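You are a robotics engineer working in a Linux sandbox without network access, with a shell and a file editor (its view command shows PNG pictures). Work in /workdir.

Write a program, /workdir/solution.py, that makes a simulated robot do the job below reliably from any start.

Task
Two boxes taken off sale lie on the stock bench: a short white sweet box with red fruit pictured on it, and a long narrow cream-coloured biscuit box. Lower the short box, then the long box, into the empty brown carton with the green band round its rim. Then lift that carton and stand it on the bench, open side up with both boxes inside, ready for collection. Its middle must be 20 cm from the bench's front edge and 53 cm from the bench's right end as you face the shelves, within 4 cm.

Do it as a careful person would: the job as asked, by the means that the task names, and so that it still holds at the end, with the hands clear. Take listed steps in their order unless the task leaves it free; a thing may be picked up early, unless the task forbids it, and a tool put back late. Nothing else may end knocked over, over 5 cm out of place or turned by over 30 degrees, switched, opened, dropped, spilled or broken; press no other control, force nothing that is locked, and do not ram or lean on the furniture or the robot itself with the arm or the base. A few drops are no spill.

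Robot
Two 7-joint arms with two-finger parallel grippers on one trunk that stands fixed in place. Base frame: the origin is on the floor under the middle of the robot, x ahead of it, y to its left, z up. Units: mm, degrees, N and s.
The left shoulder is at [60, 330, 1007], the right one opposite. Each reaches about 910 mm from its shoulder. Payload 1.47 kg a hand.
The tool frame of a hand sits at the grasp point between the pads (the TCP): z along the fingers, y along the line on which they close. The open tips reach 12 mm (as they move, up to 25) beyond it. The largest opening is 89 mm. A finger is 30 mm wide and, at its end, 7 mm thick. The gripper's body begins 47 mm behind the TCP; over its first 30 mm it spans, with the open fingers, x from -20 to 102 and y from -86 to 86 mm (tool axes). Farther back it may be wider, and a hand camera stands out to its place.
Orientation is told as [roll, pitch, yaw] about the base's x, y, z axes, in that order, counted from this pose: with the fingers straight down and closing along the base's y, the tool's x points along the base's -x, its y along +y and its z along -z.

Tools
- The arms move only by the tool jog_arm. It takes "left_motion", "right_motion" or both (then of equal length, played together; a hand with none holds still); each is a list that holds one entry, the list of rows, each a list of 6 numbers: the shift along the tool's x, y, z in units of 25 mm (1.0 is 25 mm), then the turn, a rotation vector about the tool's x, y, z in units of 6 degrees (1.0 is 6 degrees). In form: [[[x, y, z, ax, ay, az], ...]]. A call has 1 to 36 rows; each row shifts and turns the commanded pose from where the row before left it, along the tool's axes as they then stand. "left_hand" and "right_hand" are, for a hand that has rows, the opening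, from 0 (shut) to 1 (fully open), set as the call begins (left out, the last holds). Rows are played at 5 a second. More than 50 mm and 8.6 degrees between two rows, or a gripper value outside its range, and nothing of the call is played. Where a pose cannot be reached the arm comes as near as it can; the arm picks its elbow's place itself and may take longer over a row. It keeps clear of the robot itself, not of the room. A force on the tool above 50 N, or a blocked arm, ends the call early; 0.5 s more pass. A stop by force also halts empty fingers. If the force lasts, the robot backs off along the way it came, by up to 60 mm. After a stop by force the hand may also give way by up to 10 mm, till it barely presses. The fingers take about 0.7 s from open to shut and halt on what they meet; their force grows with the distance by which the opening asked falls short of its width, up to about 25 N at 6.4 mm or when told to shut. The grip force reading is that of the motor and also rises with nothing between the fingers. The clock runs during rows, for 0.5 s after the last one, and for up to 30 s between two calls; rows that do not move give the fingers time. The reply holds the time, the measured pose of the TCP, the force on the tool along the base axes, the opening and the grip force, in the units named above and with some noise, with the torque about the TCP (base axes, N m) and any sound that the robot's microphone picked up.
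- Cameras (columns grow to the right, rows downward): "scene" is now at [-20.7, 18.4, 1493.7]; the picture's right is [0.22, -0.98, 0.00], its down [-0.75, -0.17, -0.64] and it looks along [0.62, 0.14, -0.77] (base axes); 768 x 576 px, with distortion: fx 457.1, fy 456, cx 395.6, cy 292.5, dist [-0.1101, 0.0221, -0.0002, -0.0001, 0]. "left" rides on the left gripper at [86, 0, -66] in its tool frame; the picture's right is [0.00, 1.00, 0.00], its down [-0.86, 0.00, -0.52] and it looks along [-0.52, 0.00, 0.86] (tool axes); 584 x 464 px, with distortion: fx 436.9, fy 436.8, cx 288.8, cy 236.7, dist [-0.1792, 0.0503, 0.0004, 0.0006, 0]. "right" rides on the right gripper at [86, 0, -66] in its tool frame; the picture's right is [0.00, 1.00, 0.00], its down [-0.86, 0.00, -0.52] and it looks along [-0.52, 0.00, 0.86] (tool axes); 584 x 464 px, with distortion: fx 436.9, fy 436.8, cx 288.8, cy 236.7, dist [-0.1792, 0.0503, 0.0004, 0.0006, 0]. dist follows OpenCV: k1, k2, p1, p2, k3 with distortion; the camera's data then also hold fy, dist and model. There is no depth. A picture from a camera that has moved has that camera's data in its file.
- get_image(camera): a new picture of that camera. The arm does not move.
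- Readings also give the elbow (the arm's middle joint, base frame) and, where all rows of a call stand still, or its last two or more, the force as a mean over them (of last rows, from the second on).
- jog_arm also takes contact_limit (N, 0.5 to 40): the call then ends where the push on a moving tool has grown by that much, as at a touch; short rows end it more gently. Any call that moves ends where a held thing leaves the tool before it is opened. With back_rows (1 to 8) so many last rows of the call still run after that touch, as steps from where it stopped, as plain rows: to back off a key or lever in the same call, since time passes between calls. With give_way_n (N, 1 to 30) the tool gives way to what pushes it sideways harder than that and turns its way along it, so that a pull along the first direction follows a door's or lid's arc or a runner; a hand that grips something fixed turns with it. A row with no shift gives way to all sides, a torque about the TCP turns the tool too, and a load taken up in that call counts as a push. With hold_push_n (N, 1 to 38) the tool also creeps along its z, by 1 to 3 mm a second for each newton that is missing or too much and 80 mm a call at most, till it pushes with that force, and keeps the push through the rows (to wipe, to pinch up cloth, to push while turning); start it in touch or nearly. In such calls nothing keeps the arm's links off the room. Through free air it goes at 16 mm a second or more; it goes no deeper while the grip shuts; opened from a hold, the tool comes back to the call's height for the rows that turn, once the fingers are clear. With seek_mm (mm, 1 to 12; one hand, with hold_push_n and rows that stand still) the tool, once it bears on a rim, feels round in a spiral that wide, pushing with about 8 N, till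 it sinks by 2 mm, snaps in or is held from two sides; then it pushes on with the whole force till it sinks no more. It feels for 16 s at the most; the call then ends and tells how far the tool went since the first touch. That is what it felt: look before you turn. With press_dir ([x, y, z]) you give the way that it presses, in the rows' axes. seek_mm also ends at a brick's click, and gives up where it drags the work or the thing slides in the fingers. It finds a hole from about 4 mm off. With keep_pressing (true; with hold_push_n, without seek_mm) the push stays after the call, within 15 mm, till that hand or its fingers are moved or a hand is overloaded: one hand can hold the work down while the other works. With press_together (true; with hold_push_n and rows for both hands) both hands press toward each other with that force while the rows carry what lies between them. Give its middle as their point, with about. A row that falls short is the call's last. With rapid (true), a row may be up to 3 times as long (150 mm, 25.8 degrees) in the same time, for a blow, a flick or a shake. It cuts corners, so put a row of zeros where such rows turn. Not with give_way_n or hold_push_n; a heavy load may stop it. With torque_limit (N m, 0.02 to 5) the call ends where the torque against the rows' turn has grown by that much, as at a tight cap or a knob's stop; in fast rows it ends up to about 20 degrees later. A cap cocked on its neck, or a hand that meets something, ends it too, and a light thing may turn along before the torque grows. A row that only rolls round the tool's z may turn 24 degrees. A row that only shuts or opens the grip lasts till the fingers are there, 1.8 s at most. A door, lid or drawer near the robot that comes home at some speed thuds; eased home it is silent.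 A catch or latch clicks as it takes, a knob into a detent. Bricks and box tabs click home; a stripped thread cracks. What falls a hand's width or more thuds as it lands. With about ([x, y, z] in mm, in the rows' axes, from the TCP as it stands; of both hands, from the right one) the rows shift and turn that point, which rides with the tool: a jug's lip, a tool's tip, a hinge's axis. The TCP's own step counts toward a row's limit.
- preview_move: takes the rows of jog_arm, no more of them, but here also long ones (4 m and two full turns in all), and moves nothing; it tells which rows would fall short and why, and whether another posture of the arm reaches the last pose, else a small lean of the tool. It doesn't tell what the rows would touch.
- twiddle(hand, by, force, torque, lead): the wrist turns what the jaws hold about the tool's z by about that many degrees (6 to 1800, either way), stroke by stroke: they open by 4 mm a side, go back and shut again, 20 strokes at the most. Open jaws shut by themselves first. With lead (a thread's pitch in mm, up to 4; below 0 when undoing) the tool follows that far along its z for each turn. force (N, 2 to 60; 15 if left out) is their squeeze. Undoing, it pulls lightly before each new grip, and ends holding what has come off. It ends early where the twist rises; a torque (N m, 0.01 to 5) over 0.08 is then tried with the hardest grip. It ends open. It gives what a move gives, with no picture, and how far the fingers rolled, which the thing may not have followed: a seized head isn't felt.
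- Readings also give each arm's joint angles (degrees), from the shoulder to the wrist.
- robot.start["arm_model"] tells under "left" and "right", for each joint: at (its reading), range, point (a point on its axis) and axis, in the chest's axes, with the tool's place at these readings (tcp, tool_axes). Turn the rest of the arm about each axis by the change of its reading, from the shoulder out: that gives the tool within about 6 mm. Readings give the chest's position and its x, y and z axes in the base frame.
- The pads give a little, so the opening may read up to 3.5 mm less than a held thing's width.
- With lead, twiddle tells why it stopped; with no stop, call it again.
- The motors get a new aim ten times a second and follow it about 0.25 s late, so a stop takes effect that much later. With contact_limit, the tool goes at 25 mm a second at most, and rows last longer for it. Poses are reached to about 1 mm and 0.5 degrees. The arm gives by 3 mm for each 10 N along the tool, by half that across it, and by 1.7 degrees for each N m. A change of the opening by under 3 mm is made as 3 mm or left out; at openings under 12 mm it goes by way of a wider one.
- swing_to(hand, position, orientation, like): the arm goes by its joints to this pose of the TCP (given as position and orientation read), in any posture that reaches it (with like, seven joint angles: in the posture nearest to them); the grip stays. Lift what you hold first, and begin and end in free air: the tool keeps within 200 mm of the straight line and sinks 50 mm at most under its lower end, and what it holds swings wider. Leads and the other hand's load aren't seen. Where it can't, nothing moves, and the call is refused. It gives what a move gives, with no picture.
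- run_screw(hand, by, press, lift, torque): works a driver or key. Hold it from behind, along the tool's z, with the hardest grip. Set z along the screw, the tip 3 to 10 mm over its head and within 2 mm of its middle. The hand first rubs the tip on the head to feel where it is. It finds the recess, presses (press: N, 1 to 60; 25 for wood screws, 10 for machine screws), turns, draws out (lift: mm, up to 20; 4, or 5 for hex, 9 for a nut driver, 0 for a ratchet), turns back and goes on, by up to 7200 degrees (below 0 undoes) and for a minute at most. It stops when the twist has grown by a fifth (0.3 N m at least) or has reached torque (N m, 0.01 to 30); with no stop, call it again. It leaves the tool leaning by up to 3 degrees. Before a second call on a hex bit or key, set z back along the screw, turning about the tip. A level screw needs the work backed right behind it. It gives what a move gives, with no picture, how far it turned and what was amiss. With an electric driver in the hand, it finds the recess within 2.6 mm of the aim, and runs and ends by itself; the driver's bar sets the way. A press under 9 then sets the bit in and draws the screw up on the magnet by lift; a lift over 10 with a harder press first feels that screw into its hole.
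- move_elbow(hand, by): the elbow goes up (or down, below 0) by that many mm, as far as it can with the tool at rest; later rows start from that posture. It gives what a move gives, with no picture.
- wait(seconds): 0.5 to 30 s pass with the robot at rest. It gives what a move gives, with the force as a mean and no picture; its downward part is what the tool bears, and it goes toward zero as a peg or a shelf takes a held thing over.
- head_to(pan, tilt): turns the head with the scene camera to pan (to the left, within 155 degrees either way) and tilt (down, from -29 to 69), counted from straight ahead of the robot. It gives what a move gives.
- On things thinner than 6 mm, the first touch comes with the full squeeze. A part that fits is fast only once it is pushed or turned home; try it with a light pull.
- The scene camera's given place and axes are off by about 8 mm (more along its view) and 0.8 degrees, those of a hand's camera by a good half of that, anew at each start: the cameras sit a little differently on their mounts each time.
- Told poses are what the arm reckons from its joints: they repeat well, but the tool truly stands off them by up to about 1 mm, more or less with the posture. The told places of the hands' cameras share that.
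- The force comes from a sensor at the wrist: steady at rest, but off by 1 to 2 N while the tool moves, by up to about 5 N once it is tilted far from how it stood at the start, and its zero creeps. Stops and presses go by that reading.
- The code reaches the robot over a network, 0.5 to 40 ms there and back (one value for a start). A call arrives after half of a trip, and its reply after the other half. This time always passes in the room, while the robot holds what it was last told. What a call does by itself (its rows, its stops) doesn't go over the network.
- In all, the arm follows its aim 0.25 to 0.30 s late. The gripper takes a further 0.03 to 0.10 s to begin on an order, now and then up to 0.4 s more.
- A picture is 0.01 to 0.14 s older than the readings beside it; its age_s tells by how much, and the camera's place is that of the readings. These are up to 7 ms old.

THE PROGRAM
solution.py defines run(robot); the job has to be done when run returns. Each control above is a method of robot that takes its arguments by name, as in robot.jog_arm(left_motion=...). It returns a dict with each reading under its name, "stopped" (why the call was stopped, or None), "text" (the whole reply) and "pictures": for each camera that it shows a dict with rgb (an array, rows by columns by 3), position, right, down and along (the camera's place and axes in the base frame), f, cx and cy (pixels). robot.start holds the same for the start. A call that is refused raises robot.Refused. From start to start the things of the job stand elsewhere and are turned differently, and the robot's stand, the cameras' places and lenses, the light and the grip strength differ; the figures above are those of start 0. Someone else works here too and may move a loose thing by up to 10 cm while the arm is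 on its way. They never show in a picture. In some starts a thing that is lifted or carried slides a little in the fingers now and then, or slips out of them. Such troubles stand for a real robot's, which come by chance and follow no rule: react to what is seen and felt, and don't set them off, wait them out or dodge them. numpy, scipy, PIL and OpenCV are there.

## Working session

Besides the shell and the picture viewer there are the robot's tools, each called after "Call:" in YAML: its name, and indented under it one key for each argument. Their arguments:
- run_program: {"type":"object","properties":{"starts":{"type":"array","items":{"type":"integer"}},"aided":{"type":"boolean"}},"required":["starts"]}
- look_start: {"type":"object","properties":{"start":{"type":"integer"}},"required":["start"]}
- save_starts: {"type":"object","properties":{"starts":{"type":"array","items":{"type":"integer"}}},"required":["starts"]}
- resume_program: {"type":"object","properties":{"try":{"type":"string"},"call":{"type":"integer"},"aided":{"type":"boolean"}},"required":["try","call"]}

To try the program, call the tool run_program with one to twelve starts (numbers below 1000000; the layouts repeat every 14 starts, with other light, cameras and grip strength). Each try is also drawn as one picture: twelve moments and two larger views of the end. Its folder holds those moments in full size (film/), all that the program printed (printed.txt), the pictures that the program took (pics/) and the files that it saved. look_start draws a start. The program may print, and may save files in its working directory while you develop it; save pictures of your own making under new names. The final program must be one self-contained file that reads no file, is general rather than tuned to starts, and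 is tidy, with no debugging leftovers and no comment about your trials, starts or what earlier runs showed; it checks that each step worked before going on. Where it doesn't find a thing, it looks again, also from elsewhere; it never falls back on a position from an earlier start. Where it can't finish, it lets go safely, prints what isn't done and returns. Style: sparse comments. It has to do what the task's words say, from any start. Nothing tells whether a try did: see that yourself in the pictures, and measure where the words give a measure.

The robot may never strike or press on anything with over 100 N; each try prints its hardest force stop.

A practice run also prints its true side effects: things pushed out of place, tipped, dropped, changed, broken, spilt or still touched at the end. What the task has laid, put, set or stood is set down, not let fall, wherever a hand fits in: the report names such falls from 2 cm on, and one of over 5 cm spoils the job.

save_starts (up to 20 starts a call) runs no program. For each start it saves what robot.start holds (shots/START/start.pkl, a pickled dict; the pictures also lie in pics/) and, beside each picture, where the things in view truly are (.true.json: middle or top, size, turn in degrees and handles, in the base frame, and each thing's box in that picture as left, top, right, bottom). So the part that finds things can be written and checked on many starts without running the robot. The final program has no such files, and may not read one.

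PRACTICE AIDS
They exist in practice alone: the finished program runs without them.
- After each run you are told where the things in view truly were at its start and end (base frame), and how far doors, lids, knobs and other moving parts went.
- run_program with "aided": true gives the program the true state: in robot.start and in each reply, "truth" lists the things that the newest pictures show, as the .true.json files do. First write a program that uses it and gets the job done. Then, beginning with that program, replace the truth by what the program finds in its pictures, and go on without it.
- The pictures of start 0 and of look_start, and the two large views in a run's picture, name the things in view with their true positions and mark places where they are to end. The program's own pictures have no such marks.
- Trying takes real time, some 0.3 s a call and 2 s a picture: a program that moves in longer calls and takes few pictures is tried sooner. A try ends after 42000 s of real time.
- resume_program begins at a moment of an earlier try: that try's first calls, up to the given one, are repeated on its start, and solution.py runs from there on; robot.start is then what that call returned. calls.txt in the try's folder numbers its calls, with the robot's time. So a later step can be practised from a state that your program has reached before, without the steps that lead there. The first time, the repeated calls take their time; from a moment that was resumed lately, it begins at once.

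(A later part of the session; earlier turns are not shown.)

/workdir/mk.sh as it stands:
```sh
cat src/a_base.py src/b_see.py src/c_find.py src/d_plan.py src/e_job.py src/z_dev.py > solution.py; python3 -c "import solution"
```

```bash
cd /workdir && cat src/d_plan.py
```

```text
# ---------------------------------------------------------------- planning

RIM_Z = BENCH_Z + SIZE[CARTON][2]
FLOOR_Z = BENCH_Z + 4.0
PITCHES, SHIFTS = (0.0, -8.0, 8.0, 15.0, 22.0, 30.0), (0.0, -10.0, 10.0, -20.0, 20.0)
GRIP_DEPTH, RIM_DEPTH, RIM_OPENING = 9.0, 18.0, 52.0
PICK_PLAY, RELEASE_PLAY = 22.0, 12.0


def risk(clearance):
    return 100.0 * np.exp(-np.clip(clearance, -25, 80) / 7.0)


def box_corners(size):
    return np.stack(grid(np.linspace(-0.5, 0.5, 7), (-0.5, 0.5), (-0.5, 0.5)), 1) * size


def held_pose(size, pitch, shift):
    """Middle and axes, in the tool's frame, of a level box gripped shift mm beyond its middle."""
    R = np.swapaxes(tool_axes(0.0, pitch), -1, -2)
    return apply(R, np.stack(np.broadcast_arrays(-shift, 0.0, GRIP_DEPTH - size[2] / 2), -1)), R


def carried(p, R, load):
    """Points fixed in the tool's frame, in the base frame."""
    return p[..., None, :] + load @ np.swapaxes(R, -1, -2)


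def aloft(hand, p, R, load, height=RIM_Z + 28.0):
    """The pose above p at which the fingers and their load clear the carton's rim."""
    p = np.array(p, float)
    p[..., 2] = height + 40
    for _ in range(3):
        lean = leaned(hand, p, R)
        p[..., 2] += height - carried(p, lean, load)[..., 2].min(-1)
    return p, leaned(hand, p, R)


def column(hand, p, R, load, shares):
    """Poses on the way straight up from p till the load is above the rim, leaning where the reach demands."""
    top = aloft(hand, p, R, load)[0]
    ps = p + np.multiply.outer(shares, top - p)
    return ps, leaned(hand, ps, R)


def room_in(carton, points):
    """Distance of points to the carton's walls, as seen from inside it or from above."""
    local = carton.local(points)
    inward = (carton.size[:2] / 2 - WALL - np.abs(local[..., :2])).min(-1)
    above = local[..., 2] - carton.size[2] / 2
    return np.where((inward > 0) & (above > 0), np.hypot(inward, above), np.maximum(inward, above))


class Clutter:
    """Unknown things on the bench, each taken as solid down to the bench."""

    def __init__(self, points):
        self.points = points
        tops = np.where(points[:, 2] > BENCH_Z + 170, np.maximum(points[:, 2], BENCH_Z + 380), points[:, 2])
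        solid = [np.c_[points[tops >= z, :2], np.full((tops >= z).sum(), z)] for z in np.arange(BENCH_Z + 10, BENCH_Z + 400, 10)]
        solid = np.unique(np.round(np.vstack(solid + [points, [(0, 0, 0)]]) / 5) * 5, axis=0)
        self.tree = cKDTree(solid)

    def distance(self, points):
        return np.minimum(self.tree.query(points, distance_upper_bound=100)[0], 100)


def bench_risk(hand, p, R, load, width, obstacles):
    """Risk of going down to these poses on the bench and up again with the load."""
    ps, Rs = column(hand, p, R, load, np.array([0, 0.2, 0.45, 0.7, 1]))
    centres, radii = robot_balls(hand, ps, Rs, width)
    cost = risk(2.0 * (centres[0, ..., 2] - radii - BENCH_Z).min(-1) + 8)
    for obstacle in obstacles:
        cost = cost + risk((obstacle.distance(centres) - radii).min((0, -1)))
        cost = cost + risk(obstacle.distance(carried(ps[1:], Rs[1:], load)).min((0, -1)) + 10)
    return np.where(reachable(hand, p, R) & reachable(hand, ps, Rs).all(0), cost, np.inf)


def pick_options(hand, box, obstacles):
    """For each pitch and shift of the grip: its least risk, and the pose that has it."""
    pitch, shift, flip, roll = grid(PITCHES, SHIFTS, (0.0, 180.0), (0.0, -7.0, 7.0, -14.0, 14.0, -21.0, 21.0, -28.0, 28.0))
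    along = apply(about(Z, box.yaw + flip), X)
    rolled = turn(along * roll[:, None])
    R = rolled @ tool_axes(box.yaw + flip, pitch)
    p = box.p + along * shift[:, None] + apply(rolled, Z * (box.size[2] / 2 - GRIP_DEPTH))
    middle, axes = held_pose(box.size, pitch, shift)
    cost = 0.8 * np.abs(roll) + 0.15 * np.abs(pitch) + 0.03 * shift ** 2
    for angle in np.unique(np.abs(roll)):
        k = np.abs(roll) == angle
        cost[k] += bench_risk(hand, p[k], R[k], carried(middle[k], axes[k], box_corners(box.size)), opening_for(box, angle), obstacles)
    cost[np.abs(shift) > max(box.size[0] / 2 - 40, 0)] = np.inf
    best = cost.reshape(len(PITCHES) * len(SHIFTS), -1)
    best = best.argmin(1) + np.arange(len(best)) * best.shape[1]
    return cost[best], p[best], R[best], roll[best]


def opening_for(box, roll):
    return min(box.size[1] + PICK_PLAY + 0.35 * abs(roll), FULL_OPEN)


def spots_in(carton, size, step):
    """Middles and headings for a box that lies on the carton's floor, along its walls."""
    middles, yaws = [], []
    for k in range(4):
        half = (carton.size[:2] / 2 - WALL)[::1 if k % 2 == 0 else -1]
        u, v = [np.arange(-(room // step), room // step + 1) * step for room in (min(half[0] - size[0] / 2 - 8, 26), half[1] - 76)]
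        u, v = grid(u, v)
        middles.append(carton.p * [1, 1, 0] + np.c_[u, v, np.full(len(u), FLOOR_Z + size[2] / 2)] @ about(Z, carton.yaw + 90 * k).T)
        yaws.append(np.full(len(u), carton.yaw + 90.0 * k))
    return np.vstack(middles), np.concatenate(yaws)


def tool_poses(middles, yaws, held):
    """Tool poses that bring a held box to lie level at these places."""
    R = about(Z, yaws) @ np.swapaxes(held[1], -1, -2)
    return middles - apply(R, held[0]), R


def lowering_risk(hand, size, held, middles, yaws, carton):
    """Risk of lowering a held box to these spots, and the lowest parts of the hand and the box down there."""
    p, R = tool_poses(middles, yaws, held)
    load = carried(*held, box_corners(size))
    cost, k = np.full(len(p), np.inf), reachable(hand, p, R)
    if k.any():
        ps, Rs = column(hand, p[k], R[k], load, np.array([0, 0.25, 0.5, 0.7, 0.87, 1]))
        centres, radii = robot_balls(hand, ps, Rs, size[1] + RELEASE_PLAY)
        total = risk((room_in(carton, centres) - radii).min((0, -1))) + risk(room_in(carton, carried(ps, Rs, load)).min((0, -1)))
        total += 0.15 * np.degrees(np.arccos(np.clip(dot(Rs[-1, ..., 2], R[k, :, 2]), -1, 1)))
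        cost[k] = np.where(reachable(hand, ps, Rs).all(0), total, np.inf)
    return cost


def neighbour_risk(size, middles, yaws, neighbour):
    """Risk that a box set down at these spots, or the fingers beside it, meet a box that lies there already."""
    axes = about(Z, yaws)
    fingers = np.stack(grid((-40, 0, 40), np.array([-1, 1]) * (size[1] / 2 + RELEASE_PLAY / 2 + 12), [0.0]), 1)
    return risk(neighbour.distance(carried(middles, axes, np.vstack([fingers, box_corners(size) * [1, 1, 0]]))).min(-1))


def placement_table(hand, size, carton, step=12.0):
    """Risk of lowering the box, for each pitch and shift of the grip and each spot."""
    middles, yaws = spots_in(carton, size, step)
    return np.array([lowering_risk(hand, size, held_pose(size, pitch, shift), middles, yaws, carton)
                     for pitch, shift in zip(*grid(PITCHES, SHIFTS))]), middles, yaws


def company_risk(size, middles, yaws, carton, inside, later):
    """Risk from boxes that lie in the carton already, and the least that is left for the box still to come."""
    cost = np.zeros(len(yaws))
    for neighbour in inside:
        cost += np.minimum(neighbour_risk(size, middles, yaws, neighbour), 400)
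    if later:
        hand, later_size = later
        table, spots, headings = placement_table(hand, later_size, carton)
        best = np.minimum(table.min(0), 150)
        cost += [(best + neighbour_risk(later_size, spots, headings, Block("", size, middle, about(Z, yaw)))).min()
                 for middle, yaw in zip(middles, yaws)]
    return cost


def rim_grips(carton, goal, clutter, lift):
    """Poses of both hands on opposite walls and the carton's turn, such that the whole carry is within reach."""
    best = (np.inf, None, None)
    for quarter in range(4):
        yaw = wrap(carton.yaw + 90 * quarter)
        if abs(yaw) > 75:
            continue
        half = carton.size[:2][::1 if quarter % 2 == 0 else -1] / 2
        places = np.arange(-(half[0] - 45), half[0] - 44, (half[0] - 45) / 4)
        for spin in np.arange(-28.0, 29.0, 7.0):
            stages = [(carton.p + t * (goal - carton.p) * [1, 1, 0] + Z * up, yaw + t * spin)
                      for t, up in ((0, 0), (0, lift), (0.33, lift), (0.67, lift), (1, lift), (1, 0))]
            options = {}
            for hand, side in SIDE.items():
                place, pitch = grid(places, np.arange(0.0, 36.0, 5.0))
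                local = np.c_[place, np.full(len(place), side * (half[1] - WALL / 2)), carton.size[2] / 2 - RIM_DEPTH + 0.1 * pitch]
                poses = [(middle + local @ about(Z, angle).T, tool_axes(angle, pitch)) for middle, angle in stages]
                span = np.max([np.where(reachable(hand, p, R), posture(hand, p, R)[3], np.inf) for p, R in poses], 0)
                cost = (0.2 * pitch + 0.08 * np.abs(place) + 0.3 * np.maximum(span - MAX_SPAN + 20, 0)).reshape(len(places), -1)
                k = cost.argmin(1) + np.arange(len(places)) * cost.shape[1]
                options[hand] = cost.min(1), poses[0][0][k], poses[0][1][k]
            cost = options["left"][0][:, None] + options["right"][0] + 0.25 * np.abs(places[:, None] + places) + 0.15 * abs(spin)
            if len(clutter.points):
                cost += risk(min(Block("", carton.size, middle, about(Z, angle - 90 * quarter)).distance(clutter.points).min()
                                 for middle, angle in stages[2:])).clip(0, 40)
            i, j = np.unravel_index(cost.argmin(), cost.shape)
            if cost[i, j] < best[0]:
                best = cost[i, j], {hand: (options[hand][1][k], options[hand][2][k]) for hand, k in (("left", i), ("right", j))}, spin
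    return best
```

```bash
cd /workdir && cat src/e_job.py src/z_dev.py dev.py
```

```text
# ---------------------------------------------------------------- the job

class Mishap(Exception):
    """A step went wrong, and is to be tried again after a new look."""


def other(hand):
    return "left" if hand == "right" else "right"


def watch_pose(hand):
    """Out of the other arm's way, with the camera on the middle of the bench."""
    return np.array([460.0, 370.0 * SIDE[hand], 1260.0]), tool_axes(105.0 * SIDE[hand], -12.0)


def look_pose(hand, target, height=1400.0):
    """A pose with the hand's camera as nearly above the target as the arm allows."""
    out = (target - SHOULDER[hand]) * [1, 1, 0]
    eye = SHOULDER[hand] * [1, 1, 0] + unit(out) * np.clip(norm(out) - 30, 470, 640) + Z * height
    sight = target - eye
    R = tool_axes(heading(out), 31.0 + np.degrees(np.arctan2(sight @ unit(out), -sight[2])).clip(-10, 20))
    return eye - R @ [86.0, 0.0, -66.0], R


class Job:
    def __init__(self, robot):
        self.robot, self.reading = robot, robot.start
        self.mounts = {camera: np.zeros(6) for camera in ("left", "right", "scene")}
        self.things, self.packed, self.holding = {}, [], {}
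        self.clutter = Clutter(np.zeros((0, 3)))

    # ---- readings and moves

    def pose(self, hand):
        turned = Rotation.from_euler("xyz", self.reading[hand + "_orientation"], degrees=True).as_matrix()
        return np.array(self.reading[hand + "_position"], float), turned @ FINGERS_DOWN

    def width(self, hand):
        return float(self.reading[hand + "_width"])

    def view(self, camera, picture=None):
        picture = picture or self.robot.get_image(camera=camera)["pictures"][camera]
        return View(camera, picture, self.mounts[camera], {hand: (*self.pose(hand), self.width(hand)) for hand in SIDE})

    def views(self, *cameras):
        self.reading = self.robot.wait(seconds=0.5)
        return [self.view(camera) for camera in cameras]

    def play(self, rows, **options):
        """Plays the hands' rows together; tells why the arms were stopped, if they were."""
        count = max(map(len, rows.values()))
        for first in range(0, count, 36):
            motion = {hand + "_motion": [(r + [[0.0] * 6] * (count - len(r)))[first:first + 36]] for hand, r in rows.items()}
            self.reading = self.robot.jog_arm(**motion, **options)
            if self.reading["stopped"]:
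                return self.reading["stopped"]
        return None

    def follow(self, paths, **options):
        return self.play({hand: rows_for(self.pose(hand), *path) for hand, path in paths.items()}, **options)

    def travel(self, paths, **options):
        """Follows paths that are meant to be free."""
        stopped = self.follow(paths, **options)
        if stopped:
            raise Mishap(f"a move was stopped: {stopped}")
        for hand, (p, R) in paths.items():
            now = self.pose(hand)
            if norm(now[0] - p[-1]) > 8 or norm(turn_of(now[1].T @ R[-1])) > 4:
                raise Mishap(f"the {hand} arm fell short")

    def move(self, targets, step=32.0, **options):
        count = max(len(line(hand, self.pose(hand), end, step)[0]) for hand, end in targets.items())
        paths = {hand: line(hand, self.pose(hand), end, count=count) for hand, end in targets.items()}
        self.travel({hand: (p, leaned(hand, p, R)) for hand, (p, R) in paths.items()}, **options)

    def set_fingers(self, openings):
        self.play({hand: [[0.0] * 6] * 4 for hand in openings},
                  **{hand + "_hand": float(np.clip(w / FULL_OPEN, 0, 1)) for hand, w in openings.items()})

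    def load(self, hand):
        """The lowest points of the hand and of what it holds, in the tool's frame."""
        tips = np.stack(grid((-15, 15), (-52, 52), [25.0]), 1)
        box = self.holding.get(hand)
        return tips if box is None else box.world(box_corners(box.size))

    def cross(self, hand, p, R):
        """Goes to the place above p, keeping the hand and its load just above the carton's rim."""
        here = self.pose(hand)
        ps, Rs = line(hand, here, (np.r_[p[:2], here[0][2]], R), step=22.0)
        self.travel({hand: aloft(hand, ps, Rs, self.load(hand))})

    def park(self, *hands):
        self.move({hand: watch_pose(hand) for hand in hands}, **{hand + "_hand": 1.0 for hand in hands})

    # ---- looking

    def survey(self):
        views = [self.view(camera, picture) for camera, picture in self.robot.start["pictures"].items()]
        self.reading = self.robot.head_to(pan=-4, tilt=48)
        for x, y, z, yaw, pitch in ((470, 230, 1250, -100, 8), (540, 320, 1280, 0, 33)):
            self.move({hand: (np.array([x, s * y, z], float), tool_axes(s * yaw, pitch)) for hand, s in SIDE.items()})
            views += self.views("left", "right")
        self.park(*SIDE)
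        views += self.views("left", "right", "scene")
        calibrate(views, self.mounts)
        for name in (CARTON, BENCH, SHORT, LONG):
            self.find(name, views[3:])

    def others(self, name):
        return [self.things[CARTON]] if name != CARTON and CARTON in self.things else []

    def find(self, name, views, within=None):
        """Looks for a thing on the whole bench, or within that distance of where it was last seen."""
        low, high = ((550, -300), (950, 250)) if name == BENCH else ((300, -800), (1000, 720))
        if within:
            low, high = self.things[name].p[:2] - within, self.things[name].p[:2] + within
        block, quality = search(name, views, low, high, self.others(name))
        self.note("find", name, block, quality, views)
        if quality > 0.5:
            self.things[name] = block
        return quality > 0.5

    def note(self, *what):
        pass

    def inspect(self, name):
        """Looks at a box and its surroundings from above."""
        box = self.things[name]
        hand = "left" if box.p[1] > self.things[CARTON].p[1] else "right"
        p, R = look_pose(hand, box.p)
        views = []
        for offset in ((0, 0, 0), (-70, 0, 0), (-25, 70 * SIDE[hand], 0)):
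            self.move({hand: (p + offset, R)})
            views += self.views(hand)
        wide = self.views("scene", other(hand))
        if not self.find(CARTON, views[-1:] + wide, 150) or not self.find(name, views + wide, 150):
            raise Mishap(f"the {name} is not where it was")
        points = clutter_points(views, [self.things[n] for n in (CARTON, SHORT, LONG) if n in self.things])
        self.clutter = Clutter(np.vstack([self.clutter.points, points]))
        self.note("clutter", points, views)
        return hand

    # ---- boxes

    def obstacles(self, name):
        return [self.clutter] + [self.things[n] for n in (CARTON, SHORT, LONG) if n != name and n in self.things]

    def company(self, name, size, middles, yaws):
        later = ("left", np.array(SIZE[LONG])) if name == SHORT else None
        return company_risk(size, middles, yaws, self.things[CARTON], [self.things[n] for n in self.packed], later)

    def pick(self, name, hand):
        box, carton = self.things[name], self.things[CARTON]
        cost, ps, Rs, rolls = pick_options(hand, box, self.obstacles(name))
        table, middles, yaws = placement_table(hand, box.size, carton)
        total = cost + (table + self.company(name, box.size, middles, yaws)).min(1)
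        k = total.argmin()
        pitch, shift = [a[k] for a in grid(PITCHES, SHIFTS)]
        self.note("plan", cost[k], total[k], pitch, shift, rolls[k])
        if not np.isfinite(total[k]):
            raise GiveUp("no plan")
        p, R = ps[k], Rs[k]
        held = Block(name, box.size, *held_pose(box.size, pitch, shift))
        path = column(hand, p, R, held.world(box_corners(box.size)), np.linspace(1, 0, 13))
        self.move({hand: (path[0][0] + 30 * Z, path[1][0])}, **{hand + "_hand": opening_for(box, rolls[k]) / FULL_OPEN})
        self.travel({hand: (path[0][:8], path[1][:8])}, contact_limit=8.0)
        views = self.views(hand, "scene")
        if not self.find(name, views, 150) or norm(self.things[name].p - box.p) > 6 or abs(wrap(self.things[name].yaw - box.yaw, 180)) > 4:
            raise Mishap(f"the {name} has moved")
        self.travel({hand: (path[0][8:], path[1][8:])}, contact_limit=6.0)
        self.set_fingers({hand: box.size[1] - 4.5})
        if self.reading[hand + "_gripper_force"] < 1.2:
            raise Mishap(f"the fingers missed the {name}")
        self.holding[hand] = held
        self.note("gripped", self.views(hand, "scene"))
        self.travel({hand: (path[0][-2::-1], path[1][-2::-1])})
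        return tool_poses(middles, yaws, (held.p, held.R)), (table[k] + self.company(name, box.size, middles, yaws)).argmin()

    def check_hold(self, hand, views):
        held, (p, R) = self.holding[hand], self.pose(hand)
        if self.reading[hand + '_gripper_force'] < 0.8:
            raise Mishap(f"the {held.name} slipped out")
        box, quality = fit_held(views, Block(held.name, held.size, p + R @ held.p, R @ held.R), (p, R))
        new = Block(held.name, held.size, R.T @ (box.p - p), R.T @ box.R)
        self.note("held", held, new, box, quality, views)
        if quality > 0.5:
            self.holding[hand] = new

    def lower(self, name, hand):
        views = self.views(hand, "scene", other(hand))
        self.check_hold(hand, views)
        if not self.find(CARTON, views, 150):
            raise Mishap("the carton is not where it was")
        held, carton = self.holding[hand], self.things[CARTON]
        middles, yaws = spots_in(carton, held.size, 6.0)
        cost = lowering_risk(hand, held.size, (held.p, held.R), middles, yaws, carton) + self.company(name, held.size, middles, yaws)
        k = cost.argmin()
        self.note("spot", cost[k], carton.local(middles[k]), yaws[k])
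        p, R = tool_poses(middles[k], yaws[k], (held.p, held.R))
        self.cross(hand, p, R)
        ps, Rs = column(hand, p, R, self.load(hand), np.linspace(1, -0.04, 14))
        stopped = self.follow({hand: (ps[:-3], Rs[:-3])}, contact_limit=4.0) or self.follow({hand: (ps[-3:], Rs[-3:])}, contact_limit=2.5)
        self.note("down", stopped, self.pose(hand)[0] - p)
        if self.pose(hand)[0][2] > p[2] + 14:
            raise Mishap(f"the {name} did not go down")
        self.set_fingers({hand: held.size[1] + RELEASE_PLAY})
        del self.holding[hand]
        self.travel({hand: (ps[-3::-1], Rs[-3::-1])})
        self.things[name] = Block(name, held.size, middles[k], about(Z, yaws[k]))
        self.packed.append(name)

    def pack(self, name):
        hand = self.inspect(name)
        (ps, Rs), k = self.pick(name, hand)
        self.cross(hand, ps[k], Rs[k])
        self.lower(name, hand)
        self.move({hand: look_pose(hand, self.things[CARTON].p * [1, 1, 0] + BENCH_Z * Z)})
        views = self.views(hand, "scene")
        self.find(CARTON, views, 150)
        c = self.things[CARTON]
        for n in self.packed:
            block, quality = search(n, views, c.p[:2] - 130, c.p[:2] + 130, [c], FLOOR_Z)
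            self.note("find", n, block, quality, views)
            if quality > 0.5:
                self.things[n] = block
        self.park(hand)

    # ---- carton

    def goal(self):
        bench = self.things[BENCH]
        return bench.world([GOAL_FROM_FRONT - bench.size[0] / 2, GOAL_FROM_RIGHT - bench.size[1] / 2, 0])

    def deliver(self, lift=55.0):
        self.find(CARTON, self.views("left", "right", "scene"), 150)
        carton = self.things[CARTON]
        cost, grips, spin = rim_grips(carton, self.goal(), self.clutter, lift)
        self.note("rim", cost, spin, grips)
        self.move({hand: (p + 75 * Z, R) for hand, (p, R) in grips.items()}, **{hand + "_hand": RIM_OPENING / FULL_OPEN for hand in SIDE})
        self.find(CARTON, self.views("left", "right", "scene"), 150)
        self.move(grips, contact_limit=6.0)
        self.set_fingers({hand: 0 for hand in SIDE})
        self.note("gripped", self.views("left", "right", "scene"))
        start = {hand: self.pose(hand) for hand in SIDE}
        shift = (self.goal() - carton.p) * [1, 1, 0]

        def path(shares, heights):
            spun = about(Z, spin * np.array(shares, float))
            return {hand: (carton.p + np.outer(shares, shift) + np.outer(heights, Z) + spun @ (p - carton.p), spun @ R) for hand, (p, R) in start.items()}

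        self.travel(path([0] * 6, lift * np.array([0.08, 0.25, 0.5, 0.75, 0.92, 1])))
        self.note("lifted", self.views("scene"))
        count = int(norm(shift) / 14) + 4
        self.travel(path((1 - np.cos(np.linspace(0, np.pi, count + 1)[1:])) / 2, [lift] * count))
        self.note("carried", self.views("scene"))
        stopped = self.follow(path([1] * 5, np.linspace(lift, -8, 6)[1:]), contact_limit=6.0)
        self.note("down", stopped, [self.pose(h)[0][2] - start[h][0][2] for h in SIDE])
        self.set_fingers({hand: RIM_OPENING for hand in SIDE})
        self.move({hand: (self.pose(hand)[0] + 75 * Z, self.pose(hand)[1]) for hand in SIDE})
        self.park(*SIDE)
        self.find(CARTON, self.views("left", "right", "scene"))
        print("off goal", (self.things[CARTON].p - self.goal())[:2])


def run(robot):
    job = Job(robot)
    try:
        job.survey()
        for name in (SHORT, LONG):
            job.pack(name)
        job.deliver()
    except (GiveUp, Mishap) as trouble:
        print("Not done:", trouble)

import pickle, time
np.set_printoptions(precision=1, suppress=True, linewidth=200)
_N={'haw sweet box':SHORT,'cream biscuit box':LONG,'green-banded carton':CARTON}
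_LOG=[];_T={};_F=[None]
def say(*a): print(*a,file=_F[0],flush=True)
class Spy:
    def __init__(s,r): s.r=r; s.start=r.start; s.Refused=r.Refused; s.n=0; s.t=0
    def __getattr__(s,k):
        def f(**kw):
            out=getattr(s.r,k)(**kw); s.n+=1; s.t=out.get('time_s',s.t)
            for x in out.get('truth') or []:
                if x['name'] in _N: _T[_N[x['name']]]=x
            if k=='jog_arm':
                hs=[h for h in SIDE if h+'_motion' in kw]
                say('    #%d t%.1f'%(s.n,s.t),*['%s %s %s w%.1f g%.1f F%s'%(h[0],out[h+'_position'],out[h+'_orientation'],out[h+'_width'],out[h+'_gripper_force'],out[h+'_wrist_force']) for h in hs],out['stopped'] or '',*[l for l in out['text'].split('\n') if 'sound' in l or 'hear' in l or 'short' in l])
            return out
        return f
def _pack(x):
    if isinstance(x,View): return ('View',x.camera,dict(rgb=cv2.imencode('.png',x.rgb)[1],position=x.told_p,right=x.told_R[:,0],down=x.told_R[:,1],along=x.told_R[:,2],f=x.focal[0],fy=x.focal[1],cx=x.centre[0],cy=x.centre[1],dist=x.dist),x.mount.copy(),x.hands)
    if isinstance(x,Block): return ('Block',x.name,x.size,x.p,x.R)
    if isinstance(x,(list,tuple)): return [_pack(y) for y in x]
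    return x
def _err(b):
    t=_T.get(b.name)
    if t is None: return ''
    return 'err %s %.1f tilt %s'%(b.p-t['centre'],wrap(b.yaw-t.get('yaw',np.nan)-(0 if b.name==LONG else 90),180),t.get('tilt'))
def _note(self,*w):
    _LOG.append((self.robot.n,_pack(w),dict(_T),{k:_pack(v) for k,v in self.things.items()}))
    if w[0]=='find': say('find',w[1],'q%.2f'%w[3],*([] if w[2] is None else [w[2].p,'%.1f'%w[2].yaw,_err(w[2])]),'views',len(w[4]))
    elif w[0]=='held': say('held',w[1].p,'->',w[2].p,turn_of(w[2].R@w[1].R.T),'q%.2f'%w[4],_err(w[3]))
    elif w[0]=='clutter': say('clutter',len(w[1]))
    elif w[0]=='rim': say('rim',w[1],w[2],w[3] and {h:(p,round(float(np.degrees(np.arccos(min(1,-R[2,2])))))) for h,(p,R) in w[3].items()})
    else: say(*[('%.1f'%x if isinstance(x,float) else x) for x in w if not(isinstance(x,list) and x and isinstance(x[0],View))])
Job.note=_note
_run=run
def run(robot):
    _F[0]=open('trace.txt','w'); t=time.process_time()
    try: _run(Spy(robot))
    finally:
        say('cpu',time.process_time()-t); pickle.dump(_LOG,open('log.pkl','wb'))
import pickle, glob, time, numpy as np, cv2
import util
def load_src(*names):
    g={}
    exec(compile(''.join(open(f'src/{n}.py').read() for n in names),'S','exec'),g); return g
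NAMES={'haw sweet box':'sweet box','cream biscuit box':'biscuit box','green-banded carton':'carton'}
def survey(G,path):
    L=pickle.load(open(path,'rb')); mounts={c:np.zeros(6) for c in('left','right','scene')}; V={};T={}
    for t,c,p,s,tr in L:
        hands={h:(np.array(s[h+'_position']),G['Rotation'].from_euler('xyz',s[h+'_orientation'],degrees=True).as_matrix()@G['FINGERS_DOWN'],s[h+'_width']) for h in('left','right')}
        V[t,c]=G['View'](c,p,mounts[c],hands)
        for x in tr or []: T[NAMES.get(x['name'],x['name'])]=x
    return V,mounts,T
SURV=['runs/004_start10/log.pkl']+[f'runs/005_start{i}/log.pkl' for i in [0,1,2,3,4,5,6,7,8,9,11,12]]
def csurvey(G,path):
    V,m,T=survey(G,path)
    for c,x in pickle.load(open('mounts.pkl','rb'))[path].items(): m[c][:]=x
    return V,m,T
def unpack(G,x):
    if isinstance(x,tuple) and x and isinstance(x[0],str) and x[0]=='View':
        p=dict(x[2]); p['rgb']=cv2.imdecode(p['rgb'],1); return G['View'](x[1],p,x[3],x[4])
    if isinstance(x,tuple) and x and isinstance(x[0],str) and x[0]=='Block': return G['Block'](*x[1:])
    if isinstance(x,list): return [unpack(G,y) for y in x]
    return x
def runlog(G,d): return [(n,unpack(G,w),T,{k:unpack(G,v) for k,v in th.items()}) for n,w,T,th in pickle.load(open(f'runs/{d}/log.pkl','rb'))]
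def draw(G,v,blocks=(),pts=None,mask=False,size=(584,464)):
    im=np.clip(255*(v.rgb[:,:,::-1]/255.)**.8,0,255).astype(np.uint8)
    if mask:
        cs,_=cv2.findContours(v.free_of_robot(),cv2.RETR_LIST,cv2.CHAIN_APPROX_NONE); cv2.drawContours(im,cs,-1,(255,255,0),1)
    for b,col in zip(blocks,[(255,0,255),(0,255,0),(0,255,255),(0,0,255)]*3):
        if b is None: continue
        for e in G['edge_pieces'](b.size)[0]:
            P=b.world(e); p,R=v.pose()
            if ((P-p)@R[:,2]).min()>20: cv2.polylines(im,[np.round(v.project(P)*8).astype(np.int32)],False,col,1,cv2.LINE_AA,3)
    if pts is not None and len(pts):
        cols=cv2.applyColorMap(np.clip((pts[:,2]-780)*255/300,0,255).astype(np.uint8)[:,None],cv2.COLORMAP_JET)[:,0]
        for q,c in zip(v.project(pts),cols): cv2.circle(im,(int(q[0]),int(q[1])),1,[int(k) for k in c],-1)
    return cv2.resize(im,size,interpolation=cv2.INTER_AREA)
def sheet(ims,cols=3,path='view/a.png'):
    ims=list(ims)+[np.zeros_like(ims[0])]*(-len(ims)%cols)
    cv2.imwrite(path,np.vstack([np.hstack(ims[i:i+cols]) for i in range(0,len(ims),cols)]))
ALL=('a_base','b_see','c_find','d_plan','e_job')
```

```bash
cd /workdir && sed -i 's/^FLOOR_Z = BENCH_Z + 4.0/FLOOR_Z = BENCH_Z + 5.0/' src/d_plan.py && sh mk.sh; cat runs/009_start0/trace.txt | cut -c1-220; nproc; free -g
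```

```text
    #2 t4.2 l [470.1, 230.3, 1250.7] [0.0, 7.9, 80.1] w88.7 g0.1 F[-0.2, 0.4, 0.0] r [470.3, -230.5, 1250.4] [0.0, 8.1, -79.9] w88.7 g0.0 F[0.1, 0.1, -0.1] 
    #6 t9.0 l [539.7, 319.5, 1279.6] [0.4, 33.0, -179.7] w88.7 g0.1 F[0.2, -0.2, 0.0] r [540.0, -320.7, 1281.1] [0.2, 33.1, -179.9] w88.7 g0.0 F[0.7, -1.2, 0.2] 
    #10 t13.8 l [460.2, 370.1, 1260.3] [0.3, -11.8, -74.9] w88.7 g0.0 F[0.1, 0.0, 0.0] r [459.5, -370.9, 1259.9] [-0.1, -12.2, 74.9] w88.7 g0.1 F[-0.5, 0.0, -0.3] 
find carton q0.71 [606.2  54.5 900. ] 105.6 err [0.2 1.5 0. ] -0.4 tilt 0 views 7
find bench q0.69 [770.2 -27.8 780. ] 0.0  views 7
find sweet box q0.78 [ 726.1 -243.7  805. ] 125.3 err [0.1 2.3 0. ] 0.3 tilt 0 views 7
find biscuit box q0.82 [557.5 415.6 803. ] 79.7 err [0.5 1.6 0. ] -0.3 tilt 0 views 7
    #15 t28.7 r [660.7, -251.9, 1296.9] [0.1, 34.0, -172.8] w88.7 g0.1 F[0.0, -1.1, 1.0] 
    #18 t31.0 r [590.5, -252.3, 1297.8] [0.1, 34.2, -172.3] w88.7 g0.1 F[0.1, -1.4, 0.8] 
    #21 t33.1 r [634.6, -322.2, 1297.7] [-0.5, 34.1, -173.1] w88.7 g0.1 F[0.3, -1.4, 0.4] 
find carton q0.70 [606.5  54.6 900. ] 105.8 err [0.5 1.6 0. ] -0.2 tilt 0 views 3
find sweet box q0.80 [ 725.9 -243.8  805. ] 125.4 err [-0.1  2.2  0. ] 0.4 tilt 0 views 5
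clutter 1080
plan 2.0 44.6 -8.0 0.0 0.0
    #27 t41.0 r [726.1, -244.7, 1133.1] [-16.8, 1.3, 126.4] w73.9 g0.0 F[0.9, -1.3, 0.0] 
    #28 t49.4 r [726.1, -243.8, 939.1] [-0.9, -7.1, 125.7] w73.9 g0.0 F[-0.1, -0.4, 0.2] 
find sweet box q0.72 [ 724.9 -243.9  805. ] 125.6 err [-1.1  2.1  0. ] 0.6 tilt 0 views 2
    #32 t55.9 r [725.6, -243.6, 820.4] [-0.1, -7.8, 125.6] w73.9 g0.0 F[-0.5, -0.3, -0.1] 
    #33 t57.8 r [725.7, -243.6, 820.9] [-0.4, -8.2, 125.7] w48.1 g4.8 F[-0.3, -0.5, 0.3] 
gripped
    #37 t61.8 r [727.0, -242.2, 1102.9] [-13.5, -0.4, 126.1] w48.1 g3.2 F[0.6, -1.0, -1.2] 
    #38 t66.4 r [570.0, 93.3, 1113.4] [-7.7, 9.5, -164.3] w48.1 g2.8 F[0.0, -0.8, -0.5] 
held [ 2.2  0.  15.8] -> [ 2.2 -0.  16.1] [-0.  -0.6  0. ] q0.76 err [-0.9  1.1  0.2] nan tilt None
find carton q0.72 [606.7  54.3 900. ] 105.8 err [0.7 1.3 0. ] -0.2 tilt 0 views 3
spot 41.1 [ 48.  18. -91.] 375.8
    #43 t70.8 r [576.7, 95.9, 1113.1] [-7.7, 9.9, -164.3] w48.1 g2.7 F[-0.4, -1.1, -0.4] 
    #44 t80.8 r [577.2, 95.2, 882.8] [-0.2, -6.3, -164.0] w48.1 g2.1 F[-0.3, -0.3, -0.7] 
    #45 t84.0 r [576.0, 96.0, 825.6] [0.0, -7.4, -164.0] w48.1 g2.8 F[-0.1, -0.2, 0.9] stopped in row 3 (right hand): the force on the tool changed by as much as was asked; the commanded pose now lies on the row's line, 
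down stopped in row 3 (right hand): the force on the tool changed by as much as was asked; the commanded pose now lies on the row's line, as far along as the tool got [-0.2  0.5  0.4]
    #46 t85.5 r [576.0, 96.0, 825.5] [0.0, -7.4, -164.0] w64.1 g0.0 F[0.0, 0.2, 0.4] 
    #47 t88.5 r [577.5, 95.9, 1112.6] [-7.8, 9.8, -164.8] w64.1 g0.0 F[0.1, -1.1, -0.2] 
    #48 t90.5 r [553.5, 17.9, 1297.4] [0.1, 33.5, -144.6] w64.1 g0.1 F[0.7, -1.1, 0.1] 
find carton q0.61 [607.5  54.6 900. ] 106.1 err [1.5 1.6 0. ] 0.1 tilt 0 views 2
find sweet box q0.66 [576.4  96.5 809. ] 16.5 err [-0.6  1.5 -1. ] nan tilt None views 2
    #52 t96.8 r [460.0, -369.8, 1258.4] [0.0, -12.5, 74.8] w88.7 g0.1 F[0.0, -0.7, 0.0] 
    #53 t100.3 l [494.1, 404.4, 1297.8] [0.1, 33.7, -170.2] w88.7 g0.0 F[-0.1, -0.4, 0.2] 
    #56 t102.7 l [423.8, 404.8, 1296.7] [0.0, 34.2, -170.5] w88.7 g0.2 F[-0.3, -0.2, 0.3] 
    #59 t105.0 l [468.4, 474.9, 1297.6] [0.1, 33.9, -170.1] w88.7 g0.1 F[0.0, -0.2, 0.3] 
find carton q0.66 [606.2  55.3 900. ] 105.8 err [0.2 2.3 0. ] -0.2 tilt 0 views 3
find biscuit box q0.86 [557.1 415.6 803. ] 79.6 err [0.1 1.6 0. ] -0.4 tilt 0 views 5
clutter 1874
plan 3.9 32.9 0.0 -10.0 0.0
    #65 t112.5 l [555.2, 406.4, 1115.0] [-0.1, 0.2, -100.2] w78.0 g0.1 F[-0.1, 0.2, 0.4] 
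    #66 t120.5 l [555.3, 404.9, 928.6] [0.0, -0.3, -100.5] w78.0 g0.0 F[-0.1, -0.1, 0.0] 
find biscuit box q0.76 [557.2 414.7 803. ] 79.5 err [0.2 0.7 0. ] -0.5 tilt 0 views 2
    #70 t126.8 l [555.1, 405.7, 816.8] [-0.1, 0.2, -100.5] w78.0 g0.2 F[0.0, 0.3, -0.2] 
    #71 t128.3 l [555.2, 405.8, 817.2] [-0.1, 0.2, -100.5] w51.9 g4.6 F[-0.1, 0.2, 0.7] 
gripped
    #75 t132.3 l [554.5, 406.4, 1084.1] [0.2, -0.2, -100.4] w51.6 g3.9 F[-0.1, 0.0, -1.7] 
    #76 t140.0 l [629.8, 11.8, 1098.4] [-5.3, -5.6, 16.2] w51.3 g3.2 F[0.0, 0.0, -1.7] 
held [10. -0. 14.] -> [12.2  0.  12.5] [ 0.  -0.7  0. ] q0.65 err [-3.4 -1.3  3.1] nan tilt None
find carton q0.68 [606.2  54.8 900. ] 105.7 err [0.2 1.8 0. ] -0.3 tilt 0 views 3
spot 27.6 [-42.  -0. -93.] 195.7
    #81 t143.5 l [630.0, 17.4, 1097.4] [-5.0, -4.7, 16.2] w51.3 g2.5 F[0.0, 0.0, -1.3] 
    #82 t153.2 l [628.1, 16.9, 874.4] [0.0, 1.0, 15.6] w51.3 g3.6 F[0.1, -0.1, -1.4] 
    #83 t156.2 l [630.5, 17.5, 822.7] [-0.2, 0.6, 15.5] w51.3 g2.8 F[-0.2, 0.2, 0.1] stopped in row 3 (left hand): the force on the tool changed by as much as was asked; the commanded pose now lies on the row's line, as 
down stopped in row 3 (left hand): the force on the tool changed by as much as was asked; the commanded pose now lies on the row's line, as far along as the tool got [ 1.1 -0.2  3.4]
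    #84 t157.7 l [629.6, 17.7, 822.6] [-0.2, 0.6, 15.5] w68.4 g0.0 F[0.2, -0.3, -0.1] 
    #85 t160.8 l [629.8, 17.8, 1097.9] [-5.3, -4.7, 16.1] w68.4 g0.1 F[-0.2, 0.2, -0.1] 
    #86 t165.3 l [549.2, 83.1, 1296.2] [-0.1, 33.6, 153.4] w68.4 g0.2 F[0.3, -0.4, -0.3] 
find carton q0.66 [606.5  54.4 900. ] 105.7 err [0.5 1.4 0. ] -0.3 tilt 0 views 2
find sweet box q0.79 [576.9  96.7 809. ] 16.6 err [-0.1  1.7 -1. ] nan tilt None views 2
find biscuit box q0.72 [622.3  18.2 807. ] 12.0 err [ 1.3  2.2 -1. ] nan tilt None views 2
    #90 t171.7 l [459.5, 370.7, 1259.4] [-0.3, -12.2, -75.1] w88.7 g0.1 F[0.1, -0.2, 0.5] 
find carton q0.71 [606.4  54.9 900. ] 105.8 err [0.4 1.9 0. ] -0.2 tilt 0 views 3
rim 3.0010880140221965 0.0 {'left': (array([ 566.3,  196.9, 1003. ]), 10), 'right': (array([ 646.5,  -87. , 1002.5]), 5)}
    #95 t178.3 l [567.5, 198.3, 1078.4] [-0.1, 10.2, -164.1] w51.9 g0.0 F[0.3, 0.0, -0.1] r [646.8, -87.6, 1078.0] [0.0, 5.0, -164.3] w51.9 g0.0 F[0.4, -0.5, 0.1] 
find carton q0.71 [612.9  54.9 900. ] 104.8 err [6.9 1.9 0. ] -1.2 tilt 0 views 3
    #100 t184.2 l [566.7, 196.4, 1003.5] [0.3, 9.9, -164.1] w51.9 g0.0 F[0.2, 0.1, -0.2] r [646.2, -86.1, 1001.9] [0.0, 5.0, -164.2] w51.9 g0.0 F[0.4, -0.9, 0.5] 
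    #101 t186.1 l [566.6, 196.4, 1003.6] [0.2, 10.0, -164.0] w9.6 g25.3 F[-0.9, 2.5, -0.2] r [646.5, -87.2, 1001.7] [0.1, 5.0, -164.3] w9.3 g24.8 F[0.4, -3.8, 0.1] 
gripped
    #106 t189.1 l [566.5, 197.0, 1057.1] [0.2, 9.9, -163.9] w9.6 g25.3 F[-1.0, 2.5, -1.8] r [646.8, -86.8, 1055.8] [0.2, 5.0, -164.3] w9.3 g24.7 F[0.8, -3.5, -2.2] 
lifted
    #109 t195.1 l [570.3, -56.5, 1058.4] [0.2, 9.7, -163.9] w9.6 g24.7 F[-0.4, 2.6, -2.5] r [651.0, -340.2, 1056.2] [0.2, 5.3, -164.2] w9.3 g24.6 F[0.3, -3.5, -2.4] 
carried
    #112 t199.4 l [570.2, -56.3, 1003.8] [0.2, 10.0, -164.1] w9.6 g25.1 F[-0.5, 1.4, -0.6] r [650.0, -340.0, 1002.0] [0.1, 5.2, -164.4] w9.3 g25.0 F[0.6, -2.9, -1.2] stopped in row 5 (left hand): the force on the tool ch
down stopped in row 5 (left hand): the force on the tool changed by as much as was asked; the commanded pose now lies on the row's line, as far along as the tool got [np.float64(0.1999999999999318), np.float64(0.29999999
    #113 t201.2 l [570.2, -57.0, 1003.6] [-0.1, 10.2, -164.2] w51.6 g0.1 F[0.1, 0.1, 0.3] r [649.5, -339.2, 1001.7] [-0.1, 4.6, -164.5] w51.9 g0.0 F[-0.1, -0.5, 0.1] 
    #114 t202.4 l [569.5, -56.4, 1079.5] [0.2, 10.4, -164.1] w51.6 g0.1 F[0.2, 0.1, 0.2] r [649.2, -339.1, 1076.8] [-0.1, 4.6, -164.5] w51.9 g0.1 F[-0.1, -0.7, 0.7] 
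    #115 t206.7 l [462.1, 370.1, 1260.0] [-0.2, -11.7, -75.3] w88.7 g0.1 F[0.0, 0.1, 0.3] r [459.8, -369.8, 1260.5] [-0.2, -11.7, 75.3] w88.7 g0.0 F[0.0, -0.8, 0.4] 
find carton q0.73 [ 610.2 -197.   900. ] 105.7 err [1.2 2.  0. ] -0.3 tilt 0 views 3
cpu 25.026806027000003
2
               total        used        free      shared  buff/cache   available
Mem:               3           0           3           0           0           3
Swap:              0           0           0
```

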